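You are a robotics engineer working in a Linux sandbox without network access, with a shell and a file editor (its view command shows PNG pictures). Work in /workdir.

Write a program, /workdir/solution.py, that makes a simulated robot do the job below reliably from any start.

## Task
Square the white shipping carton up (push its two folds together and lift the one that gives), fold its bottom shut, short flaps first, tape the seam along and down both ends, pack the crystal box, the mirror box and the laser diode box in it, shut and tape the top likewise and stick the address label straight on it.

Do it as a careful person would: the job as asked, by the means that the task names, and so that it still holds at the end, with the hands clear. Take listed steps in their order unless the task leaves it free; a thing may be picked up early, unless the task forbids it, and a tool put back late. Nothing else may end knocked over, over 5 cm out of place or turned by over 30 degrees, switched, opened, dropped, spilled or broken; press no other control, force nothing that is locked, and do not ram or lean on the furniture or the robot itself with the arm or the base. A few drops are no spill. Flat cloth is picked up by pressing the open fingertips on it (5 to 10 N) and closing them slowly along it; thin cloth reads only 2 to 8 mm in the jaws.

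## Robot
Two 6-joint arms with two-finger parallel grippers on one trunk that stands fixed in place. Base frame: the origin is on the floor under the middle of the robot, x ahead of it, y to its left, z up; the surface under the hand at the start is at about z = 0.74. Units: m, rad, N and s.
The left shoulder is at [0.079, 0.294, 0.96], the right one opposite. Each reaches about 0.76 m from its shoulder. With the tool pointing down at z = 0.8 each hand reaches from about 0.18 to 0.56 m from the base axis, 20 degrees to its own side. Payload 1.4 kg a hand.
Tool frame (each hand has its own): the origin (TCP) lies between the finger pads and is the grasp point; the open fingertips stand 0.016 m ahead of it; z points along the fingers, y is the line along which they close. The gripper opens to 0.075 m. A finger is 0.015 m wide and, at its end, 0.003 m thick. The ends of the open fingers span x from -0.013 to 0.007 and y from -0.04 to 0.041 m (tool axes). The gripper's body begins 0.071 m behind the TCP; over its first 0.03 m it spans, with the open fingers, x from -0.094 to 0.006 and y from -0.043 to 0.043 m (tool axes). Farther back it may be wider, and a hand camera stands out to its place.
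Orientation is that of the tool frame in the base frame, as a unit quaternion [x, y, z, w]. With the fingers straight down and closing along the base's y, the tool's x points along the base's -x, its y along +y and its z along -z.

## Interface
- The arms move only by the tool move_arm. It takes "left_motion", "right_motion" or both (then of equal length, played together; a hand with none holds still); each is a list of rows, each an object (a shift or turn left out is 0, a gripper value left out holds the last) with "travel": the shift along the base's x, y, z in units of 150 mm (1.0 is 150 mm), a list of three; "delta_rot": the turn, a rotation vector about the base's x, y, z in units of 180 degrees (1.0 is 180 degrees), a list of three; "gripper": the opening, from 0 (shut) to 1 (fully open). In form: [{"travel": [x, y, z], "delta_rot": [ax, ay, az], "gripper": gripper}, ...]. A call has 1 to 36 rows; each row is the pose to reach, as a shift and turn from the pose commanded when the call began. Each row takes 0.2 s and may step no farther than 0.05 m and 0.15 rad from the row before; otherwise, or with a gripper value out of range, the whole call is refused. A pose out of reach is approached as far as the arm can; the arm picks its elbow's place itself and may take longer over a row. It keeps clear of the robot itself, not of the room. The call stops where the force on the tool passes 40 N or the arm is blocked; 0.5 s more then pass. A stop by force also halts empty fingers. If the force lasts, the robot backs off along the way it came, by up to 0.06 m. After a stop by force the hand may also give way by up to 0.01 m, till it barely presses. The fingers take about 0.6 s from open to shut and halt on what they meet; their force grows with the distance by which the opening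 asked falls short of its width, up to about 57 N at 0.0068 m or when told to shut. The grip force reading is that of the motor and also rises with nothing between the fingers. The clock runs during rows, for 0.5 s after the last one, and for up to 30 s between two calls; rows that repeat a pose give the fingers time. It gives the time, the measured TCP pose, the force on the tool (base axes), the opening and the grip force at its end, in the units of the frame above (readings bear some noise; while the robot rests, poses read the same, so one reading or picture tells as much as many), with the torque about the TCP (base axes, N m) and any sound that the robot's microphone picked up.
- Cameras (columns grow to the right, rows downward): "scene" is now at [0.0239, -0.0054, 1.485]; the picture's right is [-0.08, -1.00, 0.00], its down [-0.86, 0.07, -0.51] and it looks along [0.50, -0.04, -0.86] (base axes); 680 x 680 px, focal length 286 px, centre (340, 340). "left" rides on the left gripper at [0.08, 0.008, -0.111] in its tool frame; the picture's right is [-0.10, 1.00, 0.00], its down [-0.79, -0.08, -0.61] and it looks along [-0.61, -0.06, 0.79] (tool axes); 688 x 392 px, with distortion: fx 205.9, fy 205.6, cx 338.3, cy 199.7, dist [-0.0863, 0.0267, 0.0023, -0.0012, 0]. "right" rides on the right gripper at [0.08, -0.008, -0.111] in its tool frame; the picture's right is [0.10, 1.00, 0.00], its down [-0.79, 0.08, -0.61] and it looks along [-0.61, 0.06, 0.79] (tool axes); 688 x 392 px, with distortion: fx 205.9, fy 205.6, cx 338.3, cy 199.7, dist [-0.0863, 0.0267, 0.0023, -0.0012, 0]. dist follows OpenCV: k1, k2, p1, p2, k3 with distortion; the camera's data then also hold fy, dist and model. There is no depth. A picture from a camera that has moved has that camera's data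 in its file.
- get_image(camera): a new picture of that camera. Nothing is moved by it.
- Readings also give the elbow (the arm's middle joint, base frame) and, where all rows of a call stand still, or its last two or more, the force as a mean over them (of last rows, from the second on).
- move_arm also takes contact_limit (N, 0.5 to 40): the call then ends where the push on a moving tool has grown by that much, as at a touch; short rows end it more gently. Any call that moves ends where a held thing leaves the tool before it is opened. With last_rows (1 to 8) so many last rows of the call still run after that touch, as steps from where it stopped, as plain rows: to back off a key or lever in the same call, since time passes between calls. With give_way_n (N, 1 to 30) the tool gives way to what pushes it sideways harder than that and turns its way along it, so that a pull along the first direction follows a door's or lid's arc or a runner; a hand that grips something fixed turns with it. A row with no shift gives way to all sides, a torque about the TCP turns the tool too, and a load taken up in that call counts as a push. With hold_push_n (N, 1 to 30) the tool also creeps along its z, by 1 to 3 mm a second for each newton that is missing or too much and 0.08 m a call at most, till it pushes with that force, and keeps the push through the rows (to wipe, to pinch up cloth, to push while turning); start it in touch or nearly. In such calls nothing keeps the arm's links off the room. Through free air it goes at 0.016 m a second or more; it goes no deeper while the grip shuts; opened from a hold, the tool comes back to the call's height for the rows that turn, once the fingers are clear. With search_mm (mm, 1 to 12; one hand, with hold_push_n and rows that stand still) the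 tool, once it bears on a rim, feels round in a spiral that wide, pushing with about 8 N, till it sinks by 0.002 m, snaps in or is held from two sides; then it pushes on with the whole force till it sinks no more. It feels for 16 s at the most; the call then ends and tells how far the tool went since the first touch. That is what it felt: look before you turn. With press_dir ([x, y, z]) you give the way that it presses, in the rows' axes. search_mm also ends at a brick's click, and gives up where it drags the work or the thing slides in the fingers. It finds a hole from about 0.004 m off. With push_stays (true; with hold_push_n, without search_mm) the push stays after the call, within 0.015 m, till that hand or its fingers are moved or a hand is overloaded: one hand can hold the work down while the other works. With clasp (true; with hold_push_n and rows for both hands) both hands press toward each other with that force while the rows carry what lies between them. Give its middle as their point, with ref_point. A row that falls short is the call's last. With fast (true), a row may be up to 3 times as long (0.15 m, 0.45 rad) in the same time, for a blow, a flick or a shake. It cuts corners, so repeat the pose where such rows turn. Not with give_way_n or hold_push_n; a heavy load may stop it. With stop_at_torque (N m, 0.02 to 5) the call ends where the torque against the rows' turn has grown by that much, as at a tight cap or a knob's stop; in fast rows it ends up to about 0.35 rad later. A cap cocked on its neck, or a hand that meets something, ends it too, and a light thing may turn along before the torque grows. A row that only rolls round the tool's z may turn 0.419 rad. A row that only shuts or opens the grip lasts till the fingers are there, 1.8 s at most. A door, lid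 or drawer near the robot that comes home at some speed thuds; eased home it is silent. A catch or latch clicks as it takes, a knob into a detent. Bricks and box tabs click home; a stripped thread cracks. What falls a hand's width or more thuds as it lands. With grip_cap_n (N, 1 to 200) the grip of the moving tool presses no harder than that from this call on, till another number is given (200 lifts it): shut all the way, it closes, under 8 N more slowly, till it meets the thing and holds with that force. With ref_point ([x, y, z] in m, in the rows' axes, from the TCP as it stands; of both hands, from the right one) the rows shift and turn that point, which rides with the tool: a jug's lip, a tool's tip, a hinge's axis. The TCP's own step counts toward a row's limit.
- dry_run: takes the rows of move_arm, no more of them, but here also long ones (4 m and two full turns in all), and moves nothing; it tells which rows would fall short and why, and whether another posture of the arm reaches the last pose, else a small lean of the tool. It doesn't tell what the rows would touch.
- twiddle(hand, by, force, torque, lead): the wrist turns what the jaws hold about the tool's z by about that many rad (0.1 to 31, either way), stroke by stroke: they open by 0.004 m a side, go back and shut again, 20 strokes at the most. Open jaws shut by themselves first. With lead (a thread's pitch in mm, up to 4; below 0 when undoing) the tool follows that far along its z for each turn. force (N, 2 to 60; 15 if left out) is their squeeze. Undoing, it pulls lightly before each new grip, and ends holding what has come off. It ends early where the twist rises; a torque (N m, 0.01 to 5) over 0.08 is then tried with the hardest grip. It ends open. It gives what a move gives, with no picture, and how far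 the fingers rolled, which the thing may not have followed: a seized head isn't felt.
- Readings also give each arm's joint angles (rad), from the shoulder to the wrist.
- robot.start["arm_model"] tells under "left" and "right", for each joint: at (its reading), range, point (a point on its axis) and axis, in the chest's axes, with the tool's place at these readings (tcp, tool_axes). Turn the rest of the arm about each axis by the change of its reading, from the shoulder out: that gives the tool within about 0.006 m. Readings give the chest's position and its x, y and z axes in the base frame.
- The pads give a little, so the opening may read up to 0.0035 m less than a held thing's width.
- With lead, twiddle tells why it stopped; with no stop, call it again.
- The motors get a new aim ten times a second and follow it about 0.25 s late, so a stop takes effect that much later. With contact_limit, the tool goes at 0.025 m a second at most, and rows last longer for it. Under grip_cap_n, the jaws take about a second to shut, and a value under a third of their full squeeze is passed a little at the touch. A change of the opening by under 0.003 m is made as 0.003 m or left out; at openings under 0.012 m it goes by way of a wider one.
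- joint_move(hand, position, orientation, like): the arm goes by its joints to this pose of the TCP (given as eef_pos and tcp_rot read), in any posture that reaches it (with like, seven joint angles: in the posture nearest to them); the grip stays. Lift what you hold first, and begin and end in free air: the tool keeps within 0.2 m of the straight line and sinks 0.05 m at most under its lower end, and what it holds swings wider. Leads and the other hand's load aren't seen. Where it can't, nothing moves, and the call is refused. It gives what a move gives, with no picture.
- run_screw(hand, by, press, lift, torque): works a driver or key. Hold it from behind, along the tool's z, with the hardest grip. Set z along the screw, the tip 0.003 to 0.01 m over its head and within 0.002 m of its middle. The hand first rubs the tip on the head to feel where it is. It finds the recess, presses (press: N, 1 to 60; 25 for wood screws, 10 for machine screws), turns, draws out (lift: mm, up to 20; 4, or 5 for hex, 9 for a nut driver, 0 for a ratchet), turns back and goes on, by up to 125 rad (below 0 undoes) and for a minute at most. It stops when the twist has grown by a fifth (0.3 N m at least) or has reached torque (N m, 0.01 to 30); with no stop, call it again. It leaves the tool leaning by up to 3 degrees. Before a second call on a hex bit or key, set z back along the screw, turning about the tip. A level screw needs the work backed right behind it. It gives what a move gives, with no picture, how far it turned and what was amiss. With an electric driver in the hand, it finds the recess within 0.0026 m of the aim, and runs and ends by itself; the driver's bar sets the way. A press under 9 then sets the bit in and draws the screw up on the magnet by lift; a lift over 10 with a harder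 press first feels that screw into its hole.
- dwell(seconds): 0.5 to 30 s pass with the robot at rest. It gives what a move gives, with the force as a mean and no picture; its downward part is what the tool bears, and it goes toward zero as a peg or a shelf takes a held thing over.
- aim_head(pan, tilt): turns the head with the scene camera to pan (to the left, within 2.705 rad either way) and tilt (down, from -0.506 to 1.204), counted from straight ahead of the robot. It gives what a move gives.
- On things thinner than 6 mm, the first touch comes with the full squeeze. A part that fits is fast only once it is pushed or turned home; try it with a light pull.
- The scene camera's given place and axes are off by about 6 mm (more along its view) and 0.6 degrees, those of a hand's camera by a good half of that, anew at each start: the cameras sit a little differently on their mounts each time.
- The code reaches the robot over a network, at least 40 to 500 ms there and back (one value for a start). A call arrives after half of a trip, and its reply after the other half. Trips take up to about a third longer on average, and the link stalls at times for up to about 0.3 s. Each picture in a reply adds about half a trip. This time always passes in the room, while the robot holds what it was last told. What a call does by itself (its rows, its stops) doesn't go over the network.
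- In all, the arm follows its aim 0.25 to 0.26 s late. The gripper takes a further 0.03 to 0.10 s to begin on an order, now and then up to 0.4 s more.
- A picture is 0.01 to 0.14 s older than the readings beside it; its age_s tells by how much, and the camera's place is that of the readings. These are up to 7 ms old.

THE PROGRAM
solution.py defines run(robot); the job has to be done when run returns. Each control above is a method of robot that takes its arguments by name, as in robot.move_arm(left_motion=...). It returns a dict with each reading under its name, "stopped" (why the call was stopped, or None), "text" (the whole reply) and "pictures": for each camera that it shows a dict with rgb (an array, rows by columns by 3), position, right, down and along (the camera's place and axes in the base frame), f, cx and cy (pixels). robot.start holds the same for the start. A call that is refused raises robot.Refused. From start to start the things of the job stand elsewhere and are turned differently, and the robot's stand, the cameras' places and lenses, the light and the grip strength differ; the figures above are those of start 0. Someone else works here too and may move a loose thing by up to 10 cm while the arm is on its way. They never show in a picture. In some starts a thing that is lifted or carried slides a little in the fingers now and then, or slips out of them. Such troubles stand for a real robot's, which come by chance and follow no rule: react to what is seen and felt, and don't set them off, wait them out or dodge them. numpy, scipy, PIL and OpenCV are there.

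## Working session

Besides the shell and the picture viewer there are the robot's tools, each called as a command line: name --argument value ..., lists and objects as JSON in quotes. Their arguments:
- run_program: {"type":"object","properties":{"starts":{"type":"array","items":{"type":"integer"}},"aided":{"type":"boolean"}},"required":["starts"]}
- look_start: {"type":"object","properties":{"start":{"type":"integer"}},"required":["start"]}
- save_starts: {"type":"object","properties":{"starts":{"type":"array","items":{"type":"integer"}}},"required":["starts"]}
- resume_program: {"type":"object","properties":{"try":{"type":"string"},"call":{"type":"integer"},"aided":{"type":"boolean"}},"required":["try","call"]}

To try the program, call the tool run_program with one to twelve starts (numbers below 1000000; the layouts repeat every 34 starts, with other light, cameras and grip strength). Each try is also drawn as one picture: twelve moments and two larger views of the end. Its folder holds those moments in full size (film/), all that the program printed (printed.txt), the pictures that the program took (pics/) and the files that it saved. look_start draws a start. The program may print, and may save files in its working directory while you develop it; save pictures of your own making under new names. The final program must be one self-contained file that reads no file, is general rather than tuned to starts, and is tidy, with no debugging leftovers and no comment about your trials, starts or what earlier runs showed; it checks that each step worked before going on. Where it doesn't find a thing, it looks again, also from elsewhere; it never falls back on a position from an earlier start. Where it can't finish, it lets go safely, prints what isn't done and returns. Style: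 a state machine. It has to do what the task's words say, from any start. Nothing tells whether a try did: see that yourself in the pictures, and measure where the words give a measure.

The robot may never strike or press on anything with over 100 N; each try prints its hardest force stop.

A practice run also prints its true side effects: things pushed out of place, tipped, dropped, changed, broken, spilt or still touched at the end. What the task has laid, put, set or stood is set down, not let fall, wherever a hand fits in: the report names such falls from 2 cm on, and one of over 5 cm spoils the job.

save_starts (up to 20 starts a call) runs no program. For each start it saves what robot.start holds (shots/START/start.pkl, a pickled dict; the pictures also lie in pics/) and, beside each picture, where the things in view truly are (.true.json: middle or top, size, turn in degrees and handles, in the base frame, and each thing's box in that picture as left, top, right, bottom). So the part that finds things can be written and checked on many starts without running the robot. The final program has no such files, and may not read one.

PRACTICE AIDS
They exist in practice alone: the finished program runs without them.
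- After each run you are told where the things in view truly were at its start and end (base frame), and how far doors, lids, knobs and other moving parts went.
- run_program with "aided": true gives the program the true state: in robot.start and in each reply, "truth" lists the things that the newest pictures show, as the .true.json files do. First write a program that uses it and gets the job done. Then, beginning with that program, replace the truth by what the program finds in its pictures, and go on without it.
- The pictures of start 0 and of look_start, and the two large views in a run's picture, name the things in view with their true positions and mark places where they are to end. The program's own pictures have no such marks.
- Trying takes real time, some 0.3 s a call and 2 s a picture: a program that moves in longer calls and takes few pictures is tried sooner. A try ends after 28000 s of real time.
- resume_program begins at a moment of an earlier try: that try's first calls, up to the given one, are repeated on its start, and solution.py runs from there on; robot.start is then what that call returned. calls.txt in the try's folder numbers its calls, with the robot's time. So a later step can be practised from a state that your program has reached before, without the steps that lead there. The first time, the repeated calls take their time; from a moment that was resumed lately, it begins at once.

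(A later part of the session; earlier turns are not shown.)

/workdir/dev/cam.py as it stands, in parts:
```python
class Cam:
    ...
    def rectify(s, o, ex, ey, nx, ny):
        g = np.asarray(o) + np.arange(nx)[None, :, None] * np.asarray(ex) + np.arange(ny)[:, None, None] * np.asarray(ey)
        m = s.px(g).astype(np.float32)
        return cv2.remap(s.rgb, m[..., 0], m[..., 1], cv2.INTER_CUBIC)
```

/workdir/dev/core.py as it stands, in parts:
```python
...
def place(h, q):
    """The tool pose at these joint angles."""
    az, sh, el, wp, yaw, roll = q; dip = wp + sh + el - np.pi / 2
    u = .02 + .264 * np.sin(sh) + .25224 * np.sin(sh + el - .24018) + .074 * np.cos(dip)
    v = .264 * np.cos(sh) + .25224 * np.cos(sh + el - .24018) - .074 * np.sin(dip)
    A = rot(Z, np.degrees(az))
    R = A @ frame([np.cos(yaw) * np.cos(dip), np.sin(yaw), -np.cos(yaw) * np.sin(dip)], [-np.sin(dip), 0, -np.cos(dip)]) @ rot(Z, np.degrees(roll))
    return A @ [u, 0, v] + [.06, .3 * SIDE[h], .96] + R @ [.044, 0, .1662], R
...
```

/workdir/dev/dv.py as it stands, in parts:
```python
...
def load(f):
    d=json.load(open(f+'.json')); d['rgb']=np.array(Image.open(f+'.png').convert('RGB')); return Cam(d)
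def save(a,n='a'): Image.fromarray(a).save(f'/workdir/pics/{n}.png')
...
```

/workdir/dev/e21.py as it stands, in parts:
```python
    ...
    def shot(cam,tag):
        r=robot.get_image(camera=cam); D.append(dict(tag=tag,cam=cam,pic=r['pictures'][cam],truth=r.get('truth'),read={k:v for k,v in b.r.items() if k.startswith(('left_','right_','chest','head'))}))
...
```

View /workdir/pics/a.png

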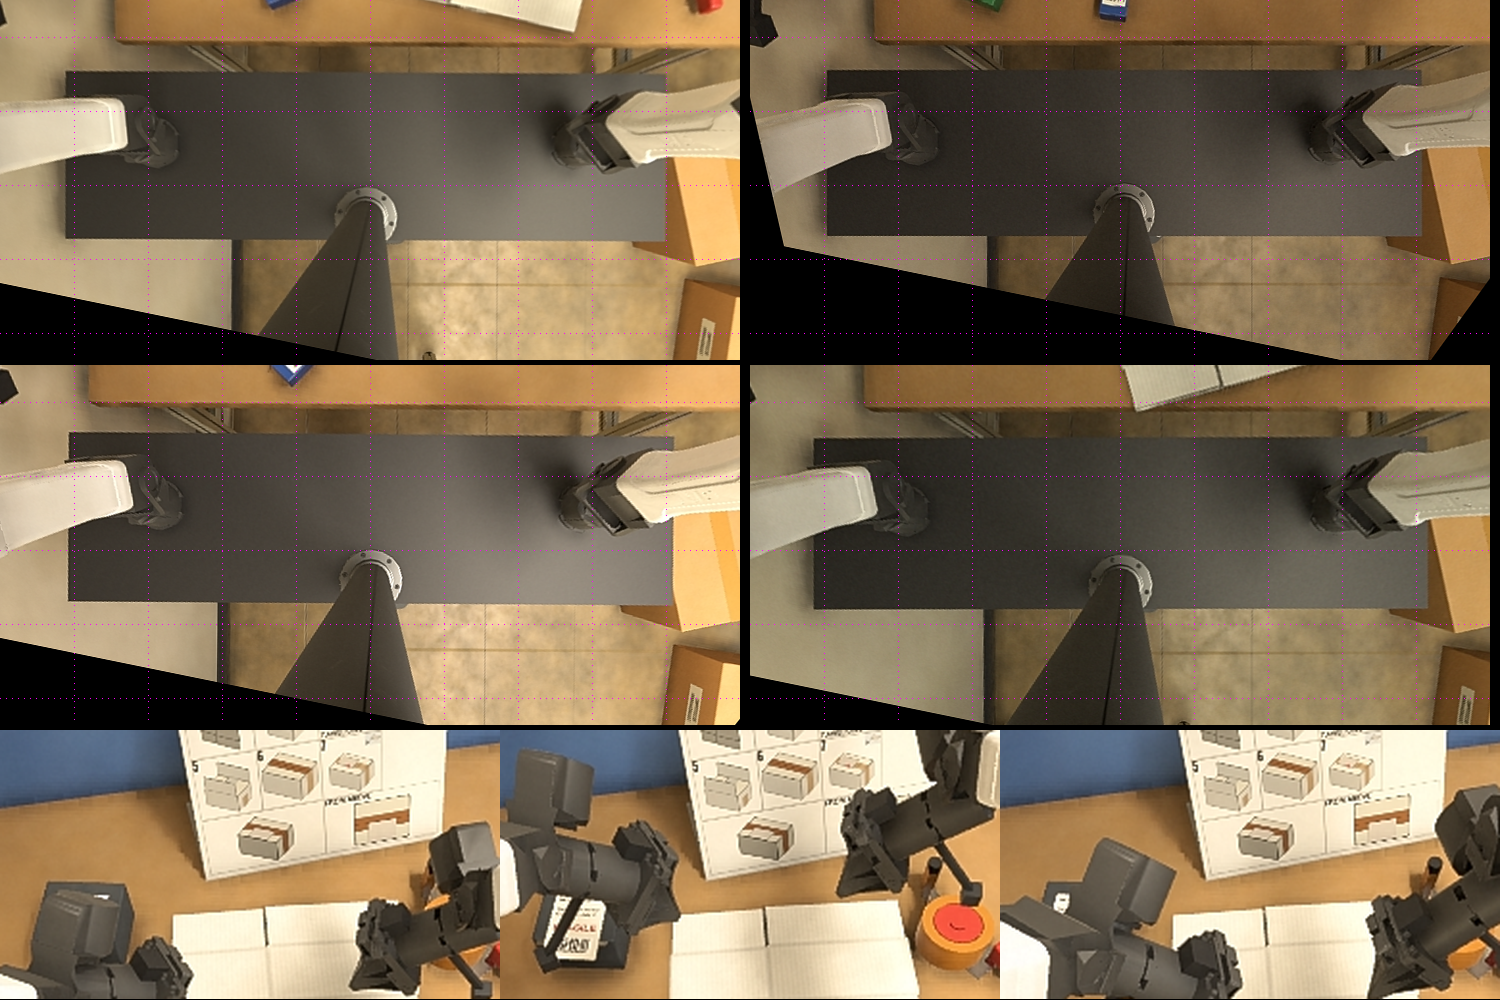

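```bash
cd /workdir; cat > src/00_base.py <<'P'
"""Sets up a shipping carton, packs three boxes in it, tapes it shut and labels it, with two arms.

Lengths are in metres and angles in degrees, except joint angles (rad). The carton's own frame has
x across the seam (away from the robot), y along the seam (to the left) and z up.
"""
import cv2
import numpy as np
from scipy.optimize import least_squares
from scipy.spatial.transform import Rotation

X, Y, Z = np.eye(3)
TABLE = .74


def unit(v):
    return np.asarray(v, float) / np.linalg.norm(v)


def cap(v, most):
    return v * min(1., most / max(np.linalg.norm(v), 1e-9))


def wrap(angle, period=360.):
    return (angle + period / 2) % period - period / 2


def sin(angle):
    return np.sin(np.radians(angle))


def cos(angle):
    return np.cos(np.radians(angle))


def turn(rotvec):
    return Rotation.from_rotvec(rotvec).as_matrix()


def rotvec(R):
    return Rotation.from_matrix(R).as_rotvec()


def rot(axis, angle):
    return turn(unit(axis) * np.radians(angle))


def heading(v):
    return np.degrees(np.arctan2(v[1], v[0]))


def ori(yaw=0., pitch=0., roll=0.):
    """A tool orientation: the fingers point down, tipped by pitch toward the heading yaw, and rolled."""
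    return rot(Z, yaw) @ rot(Y, 180 - pitch) @ rot(Z, roll)


class Frame:
    """A place on or over the table with a heading; calling it turns local coordinates into base ones."""

    def __init__(self, x, y, yaw, z=TABLE):
        self.p, self.yaw, self.R = np.array([x, y, z], float), float(yaw), rot(Z, yaw)

    def __call__(self, x, y=None, z=0.):
        return self.p + np.asarray(x if y is None else [x, y, z], float) @ self.R.T

    def local(self, points):
        return (np.asarray(points) - self.p) @ self.R

    def raised(self, height):
        return Frame(*self.p[:2], self.yaw, self.p[2] + height)

    def off(self, other):
        return np.linalg.norm((self.p - other.p)[:2])

    @property
    def pose(self):
        return np.array([self.p[0], self.p[1], self.yaw])

P
cat > dev/cal2.py <<'P'
exec(open('/workdir/src/00_base.py').read())
import pickle
class View:
    def __init__(s,shot,mount=np.zeros(6)):
        s.rgb=np.asarray(shot['rgb'],np.float32); s.shot=shot
        R=Rotation.from_matrix(np.column_stack([shot['right'],shot['down'],shot['along']])).as_matrix()
        s.p=np.array(shot['position'])+R@mount[:3]; s.R=R@turn(mount[3:]); s.f=np.array([shot['f'],shot.get('fy',shot['f'])]); s.c=np.array([shot['cx'],shot['cy']])-.5
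    def px(s,P):
        c=(P-s.p)@s.R; return c[...,:2]/c[...,2:]*s.f+s.c
def sample(im,uv):
    uv=uv.astype(np.float32); return cv2.remap(im,uv[...,0],uv[...,1],cv2.INTER_LINEAR,borderMode=cv2.BORDER_REPLICATE)
def poly(C,n):
    return np.concatenate([a+(b-a)*np.linspace(.04,.96,k)[:,None] for a,b,k in zip(C,np.roll(C,-1,0),n)]),np.concatenate([np.tile(b-a,(k,1)) for a,b,k in zip(C,np.roll(C,-1,0),n)])
def plat(d): return poly(np.array([[d[0],d[2],d[4]],[d[1],d[2],d[4]],[d[1],d[3],d[4]],[d[0],d[3],d[4]]]),[20,60,20,60])
def find(v,P,T,R):
    uv=v.px(P); t=v.px(P+1e-3*T)-uv; t/=np.linalg.norm(t,axis=1)[:,None]; n=t[:,::-1]*[1,-1]
    s=np.arange(-R-1,R+1.01,.25); pr=sum(sample(v.rgb,uv[:,None]+s[None,:,None]*n[:,None]+k*t[:,None]) for k in (-1,0,1))/3
    g=np.linalg.norm(pr[:,8:]-pr[:,:-8],axis=2); s=s[4:-4]; k=g.argmax(1); m=g.max(1)
    w=np.clip(g-.6*m[:,None],0,None)*(abs(s[None]-s[k][:,None])<1.5); o=(w*s).sum(1)/(w.sum(1)+1e-9)
    return uv+o[:,None]*n,n,(m>12)&(abs(o)<R-.3)
S=[pickle.load(open(f'runs/054_start{i}/shots.pkl','rb')) for i in range(12)]
def cart(D,e):
    t=[t for d in D for t in d['truth'] if t['name']=='white shipping carton'][0]; F=Frame(*t['centre'][:2],t['yaw']+90)
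    return poly(F(np.array([[e[0],e[2],.008],[e[1],e[2],.006],[e[1],e[3],.008],[e[0],e[3],.008]])),[20,25,20,25])
M=np.zeros((12,6)); d=np.array([.155,-.073,.405,-.405,.893]); e=np.array([.127,-.127,.112,-.26])
for R in (12,6,3,2.5):
    obs=[[find(View(D[0]['pic'],m),*mod,R) for mod in (plat(d),cart(D,e))] for D,m in zip(S,M)]
    def res(x):
        M=x[:72].reshape(12,6); r=[]
        for D,m,o in zip(S,M,obs):
            v=View({**D[0]['pic'],'rgb':0},m)
            for mod,(q,n,ok),w in zip((plat(x[72:77]),cart(D,x[77:])),o,(1,.4)): r.append(w*((v.px(mod[0])-q)*n).sum(1)[ok])
            r.append(m/[.006,.006,.012,.01,.01,.01]*.3)
        return np.concatenate(r)
    x=least_squares(res,np.r_[M.ravel(),d,e],loss='cauchy',f_scale=.3,x_scale=.01,max_nfev=15).x; M=x[:72].reshape(12,6); d=x[72:77]; e=x[77:]
    print(R,d.round(4),e.round(4),np.median(abs(res(x))))
print(np.c_[M[:,:3]*1e3,np.degrees(M[:,3:])].round(2)); print(M.mean(0))
for D,m0 in zip(S,M):
    m=np.zeros(6)
    for R in (12,6,3,2.5):
        q,n,ok=find(View(D[0]['pic'],m),*plat(d),R)
        m=least_squares(lambda m:np.r_[((View({**D[0]['pic'],'rgb':0},m).px(plat(d)[0])-q)*n).sum(1)[ok],m/[.006,.006,.012,.01,.01,.01]*.3],m,loss='cauchy',f_scale=.3,x_scale=.01).x
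    o=[]
    for mm in (np.zeros(6),m):
        v=View(D[0]['pic'],mm); P=np.array([[.4,-.1,.92],[.5,.25,.76],[.4,-.5,.77]]); uv=View(D[0]['pic'],m0).px(P); r=np.c_[(uv-v.c)/v.f,np.ones(3)]@v.R.T
        o.append(((v.p+r*((P[:,2]-v.p[2])/r[:,2])[:,None]-P)[:,:2]*1e3).round(1).tolist())
    print(ok.sum(),o)
P
python3 dev/cal2.py
```

```text
12 [ 0.1541 -0.0732  0.4072 -0.4065  0.8951] [ 0.1282 -0.126   0.1096 -0.259 ] 0.1612980116958401
6 [ 0.1544 -0.0723  0.4062 -0.4052  0.8914] [ 0.1252 -0.1272  0.1096 -0.2561] 0.10346953487372862
3 [ 0.1535 -0.072   0.4038 -0.4033  0.8949] [ 0.1252 -0.1273  0.1095 -0.2564] 0.09805832668587108
2.5 [ 0.1539 -0.0721  0.405  -0.4044  0.8932] [ 0.1252 -0.1273  0.1095 -0.2564] 0.09828223877837858
[[ 5.19 -3.3   1.79 -0.03 -0.11 -0.25]
 [-2.21  0.78 -6.07 -0.   -0.17  0.07]
 [ 2.57  8.84 -1.58  1.02 -0.71  0.42]
 [-3.94  4.5   4.61 -0.36  0.1   0.56]
 [ 2.32  1.47  0.77 -0.7   0.2   0.12]
 [ 1.83  0.42  8.94  0.03  0.53 -0.25]
 [-1.41  2.85  3.99 -0.03 -0.15 -0.38]
 [ 1.15  1.43 14.26 -0.   -0.14  0.2 ]
 [-3.45 -3.07  1.38 -0.09  0.38 -0.34]
 [-0.66  2.64  6.77 -0.04 -0.24 -0.1 ]
 [-0.6   4.31 11.55 -0.29  0.23  0.43]
 [ 0.69  3.94 14.45  0.27  0.02 -0.34]]
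[ 1.24800047e-04  2.06690078e-03  5.07319394e-03 -3.57636765e-04
 -9.85059762e-05  1.99686563e-04]
140 [[[-2.5, 4.1], [-0.7, 3.8], [-4.3, 4.0]], [[0.0, 0.2], [-0.1, 0.0], [0.2, -0.1]]]
135 [[[-0.8, -4.0], [-1.5, -7.5], [0.4, -2.7]], [[0.4, 0.1], [0.5, 0.3], [0.7, -0.5]]]
132 [[[-5.3, -4.1], [-12.5, -9.9], [-5.1, -6.4]], [[-0.9, 0.4], [-2.1, -0.7], [-1.3, 1.2]]]
138 [[[11.1, -4.2], [8.0, 0.3], [15.4, -10.6]], [[0.4, 0.1], [0.6, 0.3], [0.6, -0.5]]]
137 [[[13.0, 2.4], [14.4, 6.3], [15.4, -1.1]], [[0.6, -0.0], [1.1, 0.5], [1.0, -0.8]]]
144 [[[3.0, 7.1], [5.6, 14.3], [0.0, 7.1]], [[-2.0, 0.4], [-3.8, -1.7], [-2.7, 2.2]]]
140 [[[3.6, -4.7], [6.3, -2.6], [0.0, -7.2]], [[-0.2, 0.1], [-0.6, -0.2], [-0.3, 0.3]]]
131 [[[4.2, -1.3], [2.2, 4.9], [3.7, -10.1]], [[0.6, 0.1], [1.0, 0.5], [1.0, -0.8]]]
140 [[[-2.1, 0.9], [1.3, 3.3], [-4.3, 4.1]], [[0.4, 0.1], [0.5, 0.3], [0.7, -0.5]]]
139 [[[4.2, -4.8], [4.6, -2.0], [2.3, -10.1]], [[-1.5, 0.3], [-2.9, -1.2], [-2.2, 1.8]]]
138 [[[12.0, 0.3], [9.7, 8.7], [14.3, -7.7]], [[0.7, 0.0], [1.1, 0.6], [1.1, -0.8]]]
139 [[[3.4, -0.5], [5.0, 6.8], [-2.1, -5.7]], [[0.4, -0.0], [0.7, 0.3], [0.6, -0.5]]]
```

```bash
cd /workdir; cat > dev/tables.py <<'P'
exec(open('/workdir/dev/core.py').read()); exec(open('/workdir/dev/cam.py').read())
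import pickle,json
from PIL import Image
from scipy.optimize import minimize
out={}
W=Image.new('RGB',(1680,1000))
for i in range(34):
    s=pickle.load(open(f'shots/{i}/start.pkl','rb')); c=Cam(s['pictures']['scene'])
    im=c.rectify([1.1,.8,.74],[0,-.005,0],[-.005,0,0],380,290).astype(float)+1
    r,g,b=im.transpose(2,0,1); t=(b/r<.56)&(g/r<.82)&(g/r>.55)&(r>90)
    W.paste(Image.fromarray(im.clip(0,255).astype('uint8')).resize((280,166)),((i%6)*280,(i//6)*166))
    w=np.where(t,1.,np.where((b/r>1.2)|((b/r>.6)&(r>100)&(b/r<.8))|((r<90)&(b/r<.7)),-1,0)).astype(np.float32)
    def sc(p):
        R=rot(Z,p[2])[:2,:2]; P=np.array([[0,.6],[.7,.6],[.7,-.6],[0,-.6]])@R.T+p[:2]
        m=np.zeros(w.shape,np.uint8); cv2.fillConvexPoly(m,(np.c_[.8-P[:,1],1.1-P[:,0]]/.005*16).astype(np.int32),1,shift=4); return -(w*m).sum()
    best=min((minimize(sc,p0,method='Nelder-Mead',options=dict(initial_simplex=p0+np.r_[np.zeros((1,3)),np.diag([.05,.05,5])],xatol=.002,fatol=2)) for p0 in (np.array([.22,-.15,0]),np.array([.1,-.25,-45]))),key=lambda r:r.fun).x
    T={t['name']:t for f in ('scene','left','right') for t in json.load(open(f'shots/{i}/pics/000_{f}.true.json'))['things']}
    out[i]=best; print(i,best.round(3),*[(k[:5],T[k]['centre'][:2],T[k]['yaw']) for k in ('red tape gun','leaflet') if k in T])
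W.save('pics/a.png'); pickle.dump(out,open('dev/tables.pkl','wb'))
P
python3 dev/tables.py
```

```text
0 [ -0.035  -0.052 -30.582]
1 [ -0.295  -0.075 -10.504] ('red t', [0.472, -0.453], 19.0)
2 [  0.078  -0.058 -55.696] ('leafl', [0.446, -0.637], -136.0)
3 [ 0.347 -0.18   0.761]
4 [-0.134 -0.064 -9.503]
5 [-3.7000e-02  1.0000e-03 -2.6667e+01]
6 [ 2.5000e-02  1.6000e-02 -2.8918e+01]
7 [ 2.2000e-02 -7.7000e-02 -2.5024e+01] ('red t', [0.485, -0.469], 33.0)
8 [ -0.079  -0.096 -37.218]
9 [ 0.19  -0.078  0.183] ('leafl', [0.702, -0.011], -98.0)
10 [ 1.9000e-02  4.9000e-02 -3.2207e+01]
11 [ 6.5000e-02 -7.0000e-03 -3.2955e+01] ('red t', [0.496, -0.46], 24.0)
12 [ 1.2000e-02  2.1000e-02 -3.2466e+01] ('red t', [0.472, -0.485], 24.0)
13 [-0.254 -0.151 -1.733]
14 [ 2.000e-03 -1.700e-02 -2.485e+01] ('red t', [0.418, -0.451], 5.0)
15 [ 0.151 -0.054 -0.218] ('red t', [0.342, -0.363], -10.0)
16 [ 0.281 -0.14  -0.291]
17 [ 0.218 -0.017 -7.104]
18 [ 0.282 -0.11  -0.656]
19 [ -0.03   -0.146 -26.381] ('red t', [0.539, -0.453], 17.0)
20 [-3.000e-02 -6.800e-02 -3.058e+01]
21 [ -0.109  -0.652 -35.655] ('leafl', [0.676, -0.007], -92.0)
22 [ 0.282 -0.106 -0.722]
23 [ 0.191 -0.064 -0.977] ('leafl', [0.676, -0.064], -87.0)
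24 [ 0.134 -0.114 -0.585]
25 [ 0.326 -0.149 -0.272]
26 [ -0.047  -0.081 -17.018] ('red t', [0.505, -0.505], -13.0)
27 [ -0.105  -0.048 -41.76 ]
28 [  0.118   0.088 -39.272]
29 [ 9.100e-02 -1.800e-02 -2.735e+01] ('red t', [0.455, -0.405], -9.0)
30 [ 5.0000e-03 -5.0000e-02 -3.0314e+01] ('red t', [0.45, -0.479], 4.0)
31 [ 0.185 -0.053 -0.683] ('red t', [0.389, -0.364], 5.0)
32 [-2.7000e-02 -1.8000e-01 -2.9447e+01]
33 [ 1.8100e-01 -4.7000e-02 -4.7467e+01] ('red t', [0.175, -0.482], -16.0) ('leafl', [0.54, -0.514], -135.0)
```

View /workdir/pics/a.png

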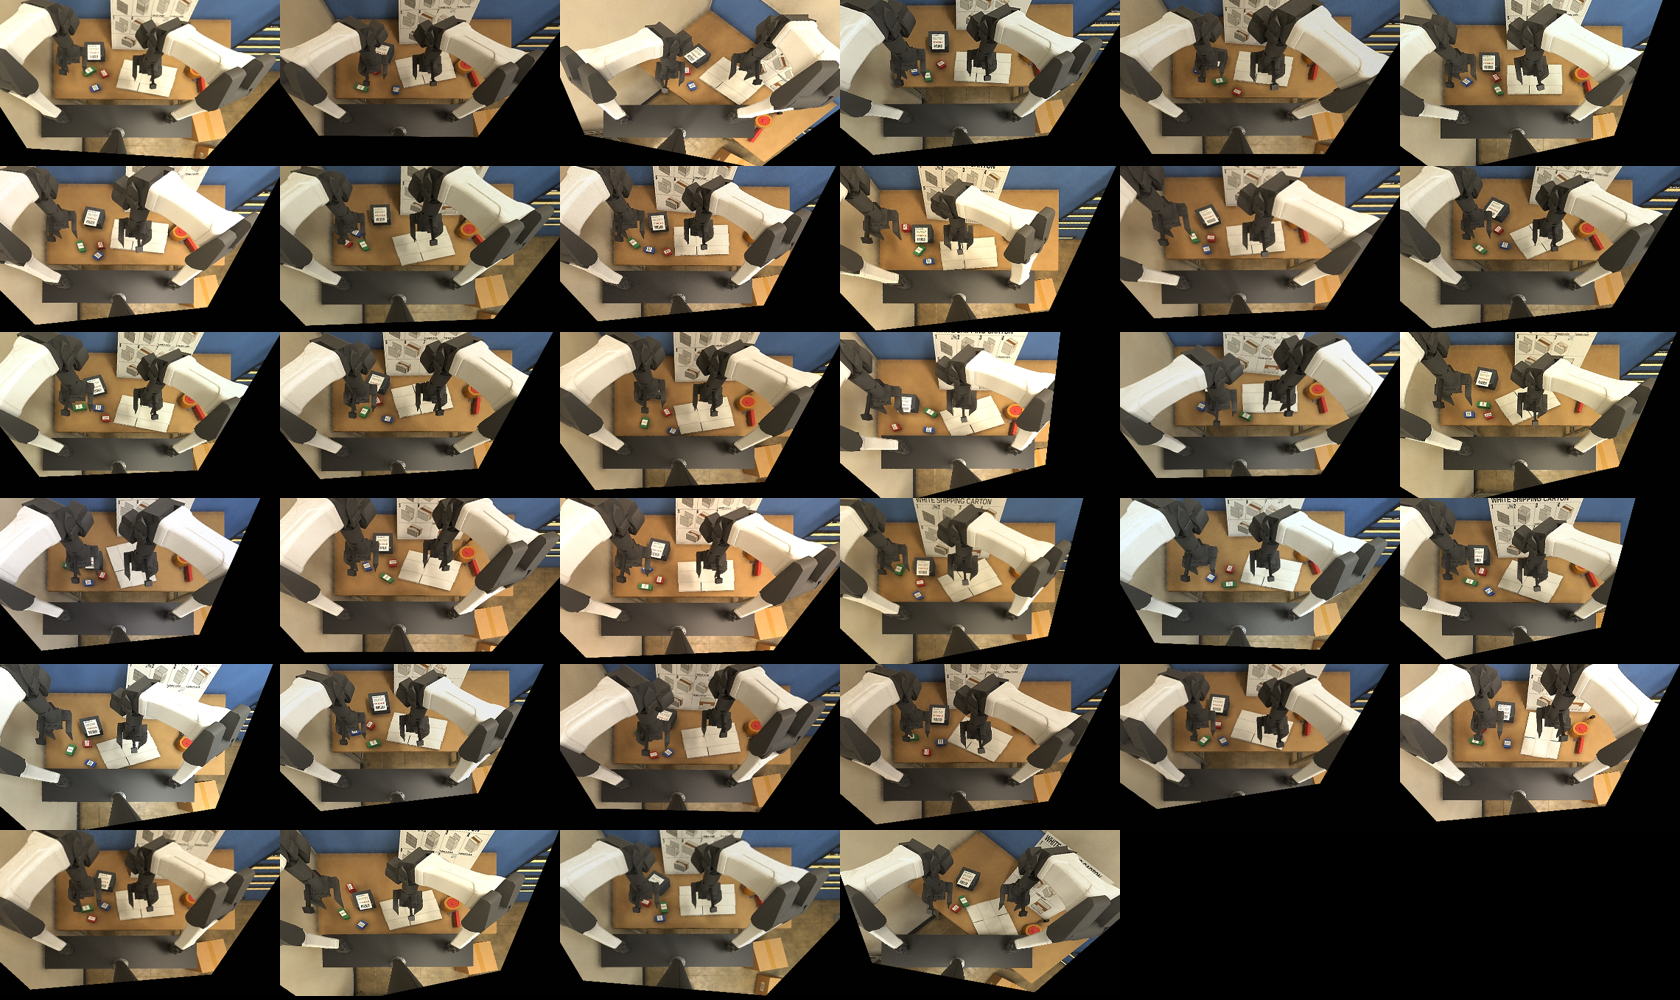

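```bash
cd /workdir; cat > src/10_kin.py <<'P'

# ---------------------------------------------------------------- the arms' geometry

HANDS = ('left', 'right')
SIDE = {'left': 1., 'right': -1.}
OTHER = {'left': 'right', 'right': 'left'}
LIMITS = np.array([[-2.5, 2.5], [-1.536, 2.059], [.035, 3.054], [-1.536, 1.536], [-1.536, 1.536], [-2.059, 2.059]])
STIFFNESS = np.array([80., 80., 80., 6.3, 6.3, 6.3])
UPPER_ARM, FOREARM, WRIST, ELBOW_SET = .264, .25224, .074, .24018
WRIST_TO_TCP = np.array([.044, 0, .1662])
OPEN = .075


def shoulder(hand):
    return np.array([.06, .3 * SIDE[hand], .96])


def joints(hand, p, R):
    """The six joint angles for a tool pose, or None where it is too far."""
    w = p - R @ WRIST_TO_TCP - shoulder(hand)
    swing = np.arctan2(w[1], w[0])
    c, s = np.cos(swing), np.sin(swing)
    A = np.array([[c, s, 0], [-s, c, 0], [0, 0, 1]]) @ R
    dip = np.arctan2(-A[2, 2], A[0, 2])
    u, v = np.hypot(w[0], w[1]) - .02 - WRIST * np.cos(dip), w[2] + WRIST * np.sin(dip)
    d = np.hypot(u, v)
    if not .03 < d < UPPER_ARM + FOREARM - .001:
        return None
    lift = np.pi / 2 - np.arctan2(v, u) - np.arccos((UPPER_ARM ** 2 + d * d - FOREARM ** 2) / (2 * UPPER_ARM * d))
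    bend = np.pi - np.arccos((UPPER_ARM ** 2 + FOREARM ** 2 - d * d) / (2 * UPPER_ARM * FOREARM)) + ELBOW_SET
    under = np.array([-np.sin(dip), 0, -np.cos(dip)])
    return np.array([swing, lift, bend, dip - lift - bend + np.pi / 2, np.arcsin(np.clip(A[1, 2], -1, 1)),
                     np.arctan2(-under @ A[:, 1], under @ A[:, 0])])


def tool_pose(hand, q):
    """The tool pose at these joint angles."""
    swing, lift, bend, pitch, yaw, roll = q
    dip, fore = pitch + lift + bend - np.pi / 2, lift + bend - ELBOW_SET
    u = .02 + UPPER_ARM * np.sin(lift) + FOREARM * np.sin(fore) + WRIST * np.cos(dip)
    v = UPPER_ARM * np.cos(lift) + FOREARM * np.cos(fore) - WRIST * np.sin(dip)
    A = turn(swing * Z)
    R = A @ turn((np.pi / 2 + dip) * Y) @ turn(-yaw * X) @ turn(roll * Z)
    return shoulder(hand) + A @ [u, 0, v] + R @ WRIST_TO_TCP, R


def margin(hand, p, R, *_):
    """How far (rad) the joint nearest to its limit stays from it; negative where the pose is out of reach."""
    q = joints(hand, p, R)
    return -1. if q is None else min((q - LIMITS[:, 0]).min(), (LIMITS[:, 1] - q).min(), q[2] - ELBOW_SET - .2)


def preload(hand, p, R, loads):
    """The pose to command so that the soft arm rests at (p, R) under loads given as (point, force on the tool)."""
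    q = joints(hand, p, R)
    if q is None:
        return p, R
    torque = np.zeros(6)
    for i, nudge in enumerate(1e-4 * np.eye(6)):
        p1, R1 = tool_pose(hand, q + nudge)
        torque[i] = sum((p1 + R1 @ R.T @ (point - p) - point) @ force for point, force in loads) / 1e-4
    return tool_pose(hand, q - torque / STIFFNESS)


def at(point, R, local=(0, 0, 0), grip=None):
    """The waypoint that brings a point of the tool to a place."""
    return np.asarray(point, float) - R @ np.asarray(local, float), R, grip

P
cat > dev/r1.py <<'P'
for f in ('00_base','10_kin'): exec(open(f'/workdir/src/{f}.py').read())
p,R=np.array([.4,-.1,.9]),ori(60,40,30); q=joints('right',p,R); p1,R1=tool_pose('right',q); print(abs(p1-p).max(),abs(R1-R).max())
TIP=[.003,0,.016]
def ops(F):
    o={}
    o['short']=[(h,at(F(0,SIDE[h]*y,z),F.R@ori(-90*SIDE[h],30),TIP)) for h in HANDS for y,z in ((.15,.06),(.11,.058),(.053,0),(.053,.07))]
    o['back']=[(h,at(F(0,SIDE[h]*y,-.015),F.R@ori(-90*SIDE[h],45),TIP)) for h in HANDS for y in (.113,.14)]
    o['keel']=[('right',at(F(-.03,y,z),F.R@ori(96,47,180),[-.0535,0,-.0275])) for y,z in ((-.05,.11),(0,-.005))]
    P=lambda s,be,r,y,t:('left',at(F(s*(.0765-r*sin(be)),y,r*cos(be)),F.R@rot(Y,-s*be)@ori(-90,t),TIP))
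    o['far']=[P(1,0,.055,.15,65),P(1,0,.045,.075,65),P(1,75,.045,.075,65),P(1,38,.05,.15,65)]
    o['near']=[P(-1,0,.055,.15,80),P(-1,0,.045,.075,80),P(-1,75,.045,.075,80),P(-1,38,.05,.15,80)]
    o['near65']=[P(-1,0,.055,.15,65),P(-1,0,.045,.075,65),P(-1,75,.045,.075,65),P(-1,38,.05,.15,65)]
    o['press']=[(h,at(F(SIDE[h]*x,SIDE[h]*.025,z),F.R@ori(-90*SIDE[h],45),TIP)) for h in HANDS for x,z in ((.08,.07),(.02,0),(.07,.11))]
    return o
for z in (.917,.843):
  for x,y,a in ((.39,-.06,0),(.39,-.1,0),(.42,-.06,0),(.42,-.1,0),(.42,-.14,0),(.39,-.14,0),(.42,-.1,10),(.42,-.1,-10),(.36,-.16,0),(.36,-.16,-20)):
    print(z,x,y,a,{k:int(np.degrees(min(margin(h,*w) for h,w in v))) for k,v in ops(Frame(x,y,a,z)).items()})
print('tip')
for tau in (50,60,70):
  for f0 in (60,75,90):
    for x0,x1,y in ((.42,.42,-.1),(.45,.42,-.1),(.42,.42,-.05)):
      m=[]
      for h in HANDS:
        s=SIDE[h]; mm=[]
        for f,c in ((0,[x0,y,.866]),(30,[(2*x0+x1)/3,y,.905]),(60,[(x0+2*x1)/3,y,.89]),(90,[x1,y,.818])):
            Q=rot(Y,f); mm.append(int(np.degrees(margin(h,*at(np.array(c)+Q@[-.02,s*.112,0],Q@rot(Y,-f0)@ori(-90*s,tau),[-.01,0,.016])))))
        m.append(mm)
      print(tau,f0,x0,x1,y,m)
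P
python3 dev/r1.py
```

```text
1.1102230246251565e-16 4.440892098500626e-16
0.917 0.39 -0.06 0 {'short': 12, 'back': 29, 'keel': 0, 'far': 13, 'near': 5, 'near65': -10, 'press': 10}
0.917 0.39 -0.1 0 {'short': 8, 'back': 19, 'keel': 9, 'far': 15, 'near': 8, 'near65': 4, 'press': -57}
0.917 0.42 -0.06 0 {'short': 10, 'back': 28, 'keel': 3, 'far': 17, 'near': 4, 'near65': -26, 'press': -57}
0.917 0.42 -0.1 0 {'short': 6, 'back': 20, 'keel': 11, 'far': 18, 'near': 7, 'near65': 4, 'press': -57}
0.917 0.42 -0.14 0 {'short': -57, 'back': 11, 'keel': 10, 'far': 21, 'near': 12, 'near65': 4, 'press': -57}
0.917 0.39 -0.14 0 {'short': 4, 'back': 10, 'keel': 12, 'far': 18, 'near': 13, 'near65': 5, 'press': -57}
0.917 0.42 -0.1 10 {'short': -3, 'back': 6, 'keel': 3, 'far': 15, 'near': 18, 'near65': 8, 'press': -57}
0.917 0.42 -0.1 -10 {'short': -57, 'back': 33, 'keel': -3, 'far': 1, 'near': -7, 'near65': -57, 'press': -57}
0.917 0.36 -0.16 0 {'short': 2, 'back': 3, 'keel': 9, 'far': 16, 'near': 18, 'near65': 8, 'press': -57}
0.917 0.36 -0.16 -20 {'short': -57, 'back': 27, 'keel': -8, 'far': -57, 'near': -12, 'near65': -57, 'press': -57}
0.843 0.39 -0.06 0 {'short': 29, 'back': 29, 'keel': 0, 'far': -6, 'near': 5, 'near65': 0, 'press': 36}
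0.843 0.39 -0.1 0 {'short': 24, 'back': 19, 'keel': 9, 'far': -2, 'near': 8, 'near65': 4, 'press': 29}
0.843 0.42 -0.06 0 {'short': 26, 'back': 28, 'keel': 3, 'far': 0, 'near': 4, 'near65': -16, 'press': 23}
0.843 0.42 -0.1 0 {'short': 22, 'back': 20, 'keel': 11, 'far': 2, 'near': 7, 'near65': 4, 'press': 9}
0.843 0.42 -0.14 0 {'short': 18, 'back': 11, 'keel': 20, 'far': 6, 'near': 12, 'near65': 4, 'press': -57}
0.843 0.39 -0.14 0 {'short': 19, 'back': 10, 'keel': 19, 'far': 1, 'near': 13, 'near65': 5, 'press': 15}
0.843 0.42 -0.1 10 {'short': 13, 'back': 7, 'keel': 19, 'far': -2, 'near': 10, 'near65': 8, 'press': 21}
0.843 0.42 -0.1 -10 {'short': 21, 'back': 33, 'keel': -3, 'far': 10, 'near': 0, 'near65': -57, 'press': -57}
0.843 0.36 -0.16 0 {'short': 14, 'back': 3, 'keel': 23, 'far': 0, 'near': 13, 'near65': 8, 'press': 23}
0.843 0.36 -0.16 -20 {'short': 17, 'back': 27, 'keel': -8, 'far': 12, 'near': 0, 'near65': -57, 'press': -57}
tip
50 60 0.42 0.42 -0.1 [[21, 45, 44, 29], [12, 18, 20, -1]]
50 60 0.45 0.42 -0.1 [[25, 49, 44, 29], [19, 19, 20, -1]]
50 60 0.42 0.42 -0.05 [[16, 40, 41, 22], [10, 33, 33, 5]]
50 75 0.42 0.42 -0.1 [[-4, 34, 51, 37], [-6, 19, 19, 17]]
50 75 0.45 0.42 -0.1 [[0, 38, 51, 37], [0, 20, 19, 17]]
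50 75 0.42 0.42 -0.05 [[-10, 28, 47, 36], [-14, 26, 33, 27]]
50 90 0.42 0.42 -0.1 [[-26, 25, 45, 44], [-46, 16, 19, 20]]
50 90 0.45 0.42 -0.1 [[-20, 29, 47, 44], [-36, 20, 19, 20]]
50 90 0.42 0.42 -0.05 [[-35, 19, 41, 41], [-46, 14, 33, 32]]
60 60 0.42 0.42 -0.1 [[15, 41, 35, 23], [9, 6, 11, -3]]
60 60 0.45 0.42 -0.1 [[20, 45, 34, 23], [12, 8, 11, -3]]
60 60 0.42 0.42 -0.05 [[14, 38, 31, 23], [15, 26, 27, 7]]
60 75 0.42 0.42 -0.1 [[-6, 32, 40, 29], [9, 6, 8, 14]]
60 75 0.45 0.42 -0.1 [[-1, 36, 40, 29], [12, 8, 9, 14]]
60 75 0.42 0.42 -0.05 [[-11, 27, 35, 27], [-7, 27, 26, 27]]
60 90 0.42 0.42 -0.1 [[-25, 25, 42, 34], [-37, 9, 7, 11]]
60 90 0.45 0.42 -0.1 [[-19, 29, 44, 34], [-28, 11, 8, 11]]
60 90 0.42 0.42 -0.05 [[-32, 20, 39, 31], [-39, 18, 27, 27]]
70 60 0.42 0.42 -0.1 [[9, 35, 26, 16], [-21, -14, -2, -7]]
70 60 0.45 0.42 -0.1 [[14, 34, 25, 16], [-13, -11, -2, -7]]
70 60 0.42 0.42 -0.05 [[10, 28, 21, 15], [14, 16, 17, 6]]
70 75 0.42 0.42 -0.1 [[-7, 31, 30, 21], [-14, -19, -8, 3]]
70 75 0.45 0.42 -0.1 [[-1, 36, 30, 21], [-3, -15, -7, 3]]
70 75 0.42 0.42 -0.05 [[-10, 28, 24, 18], [3, 15, 16, 19]]
70 90 0.42 0.42 -0.1 [[-22, 23, 35, 25], [-28, -21, -13, -2]]
70 90 0.45 0.42 -0.1 [[-16, 26, 34, 25], [-20, -15, -12, -2]]
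70 90 0.42 0.42 -0.05 [[-27, 22, 27, 21], [-30, 14, 16, 18]]
```

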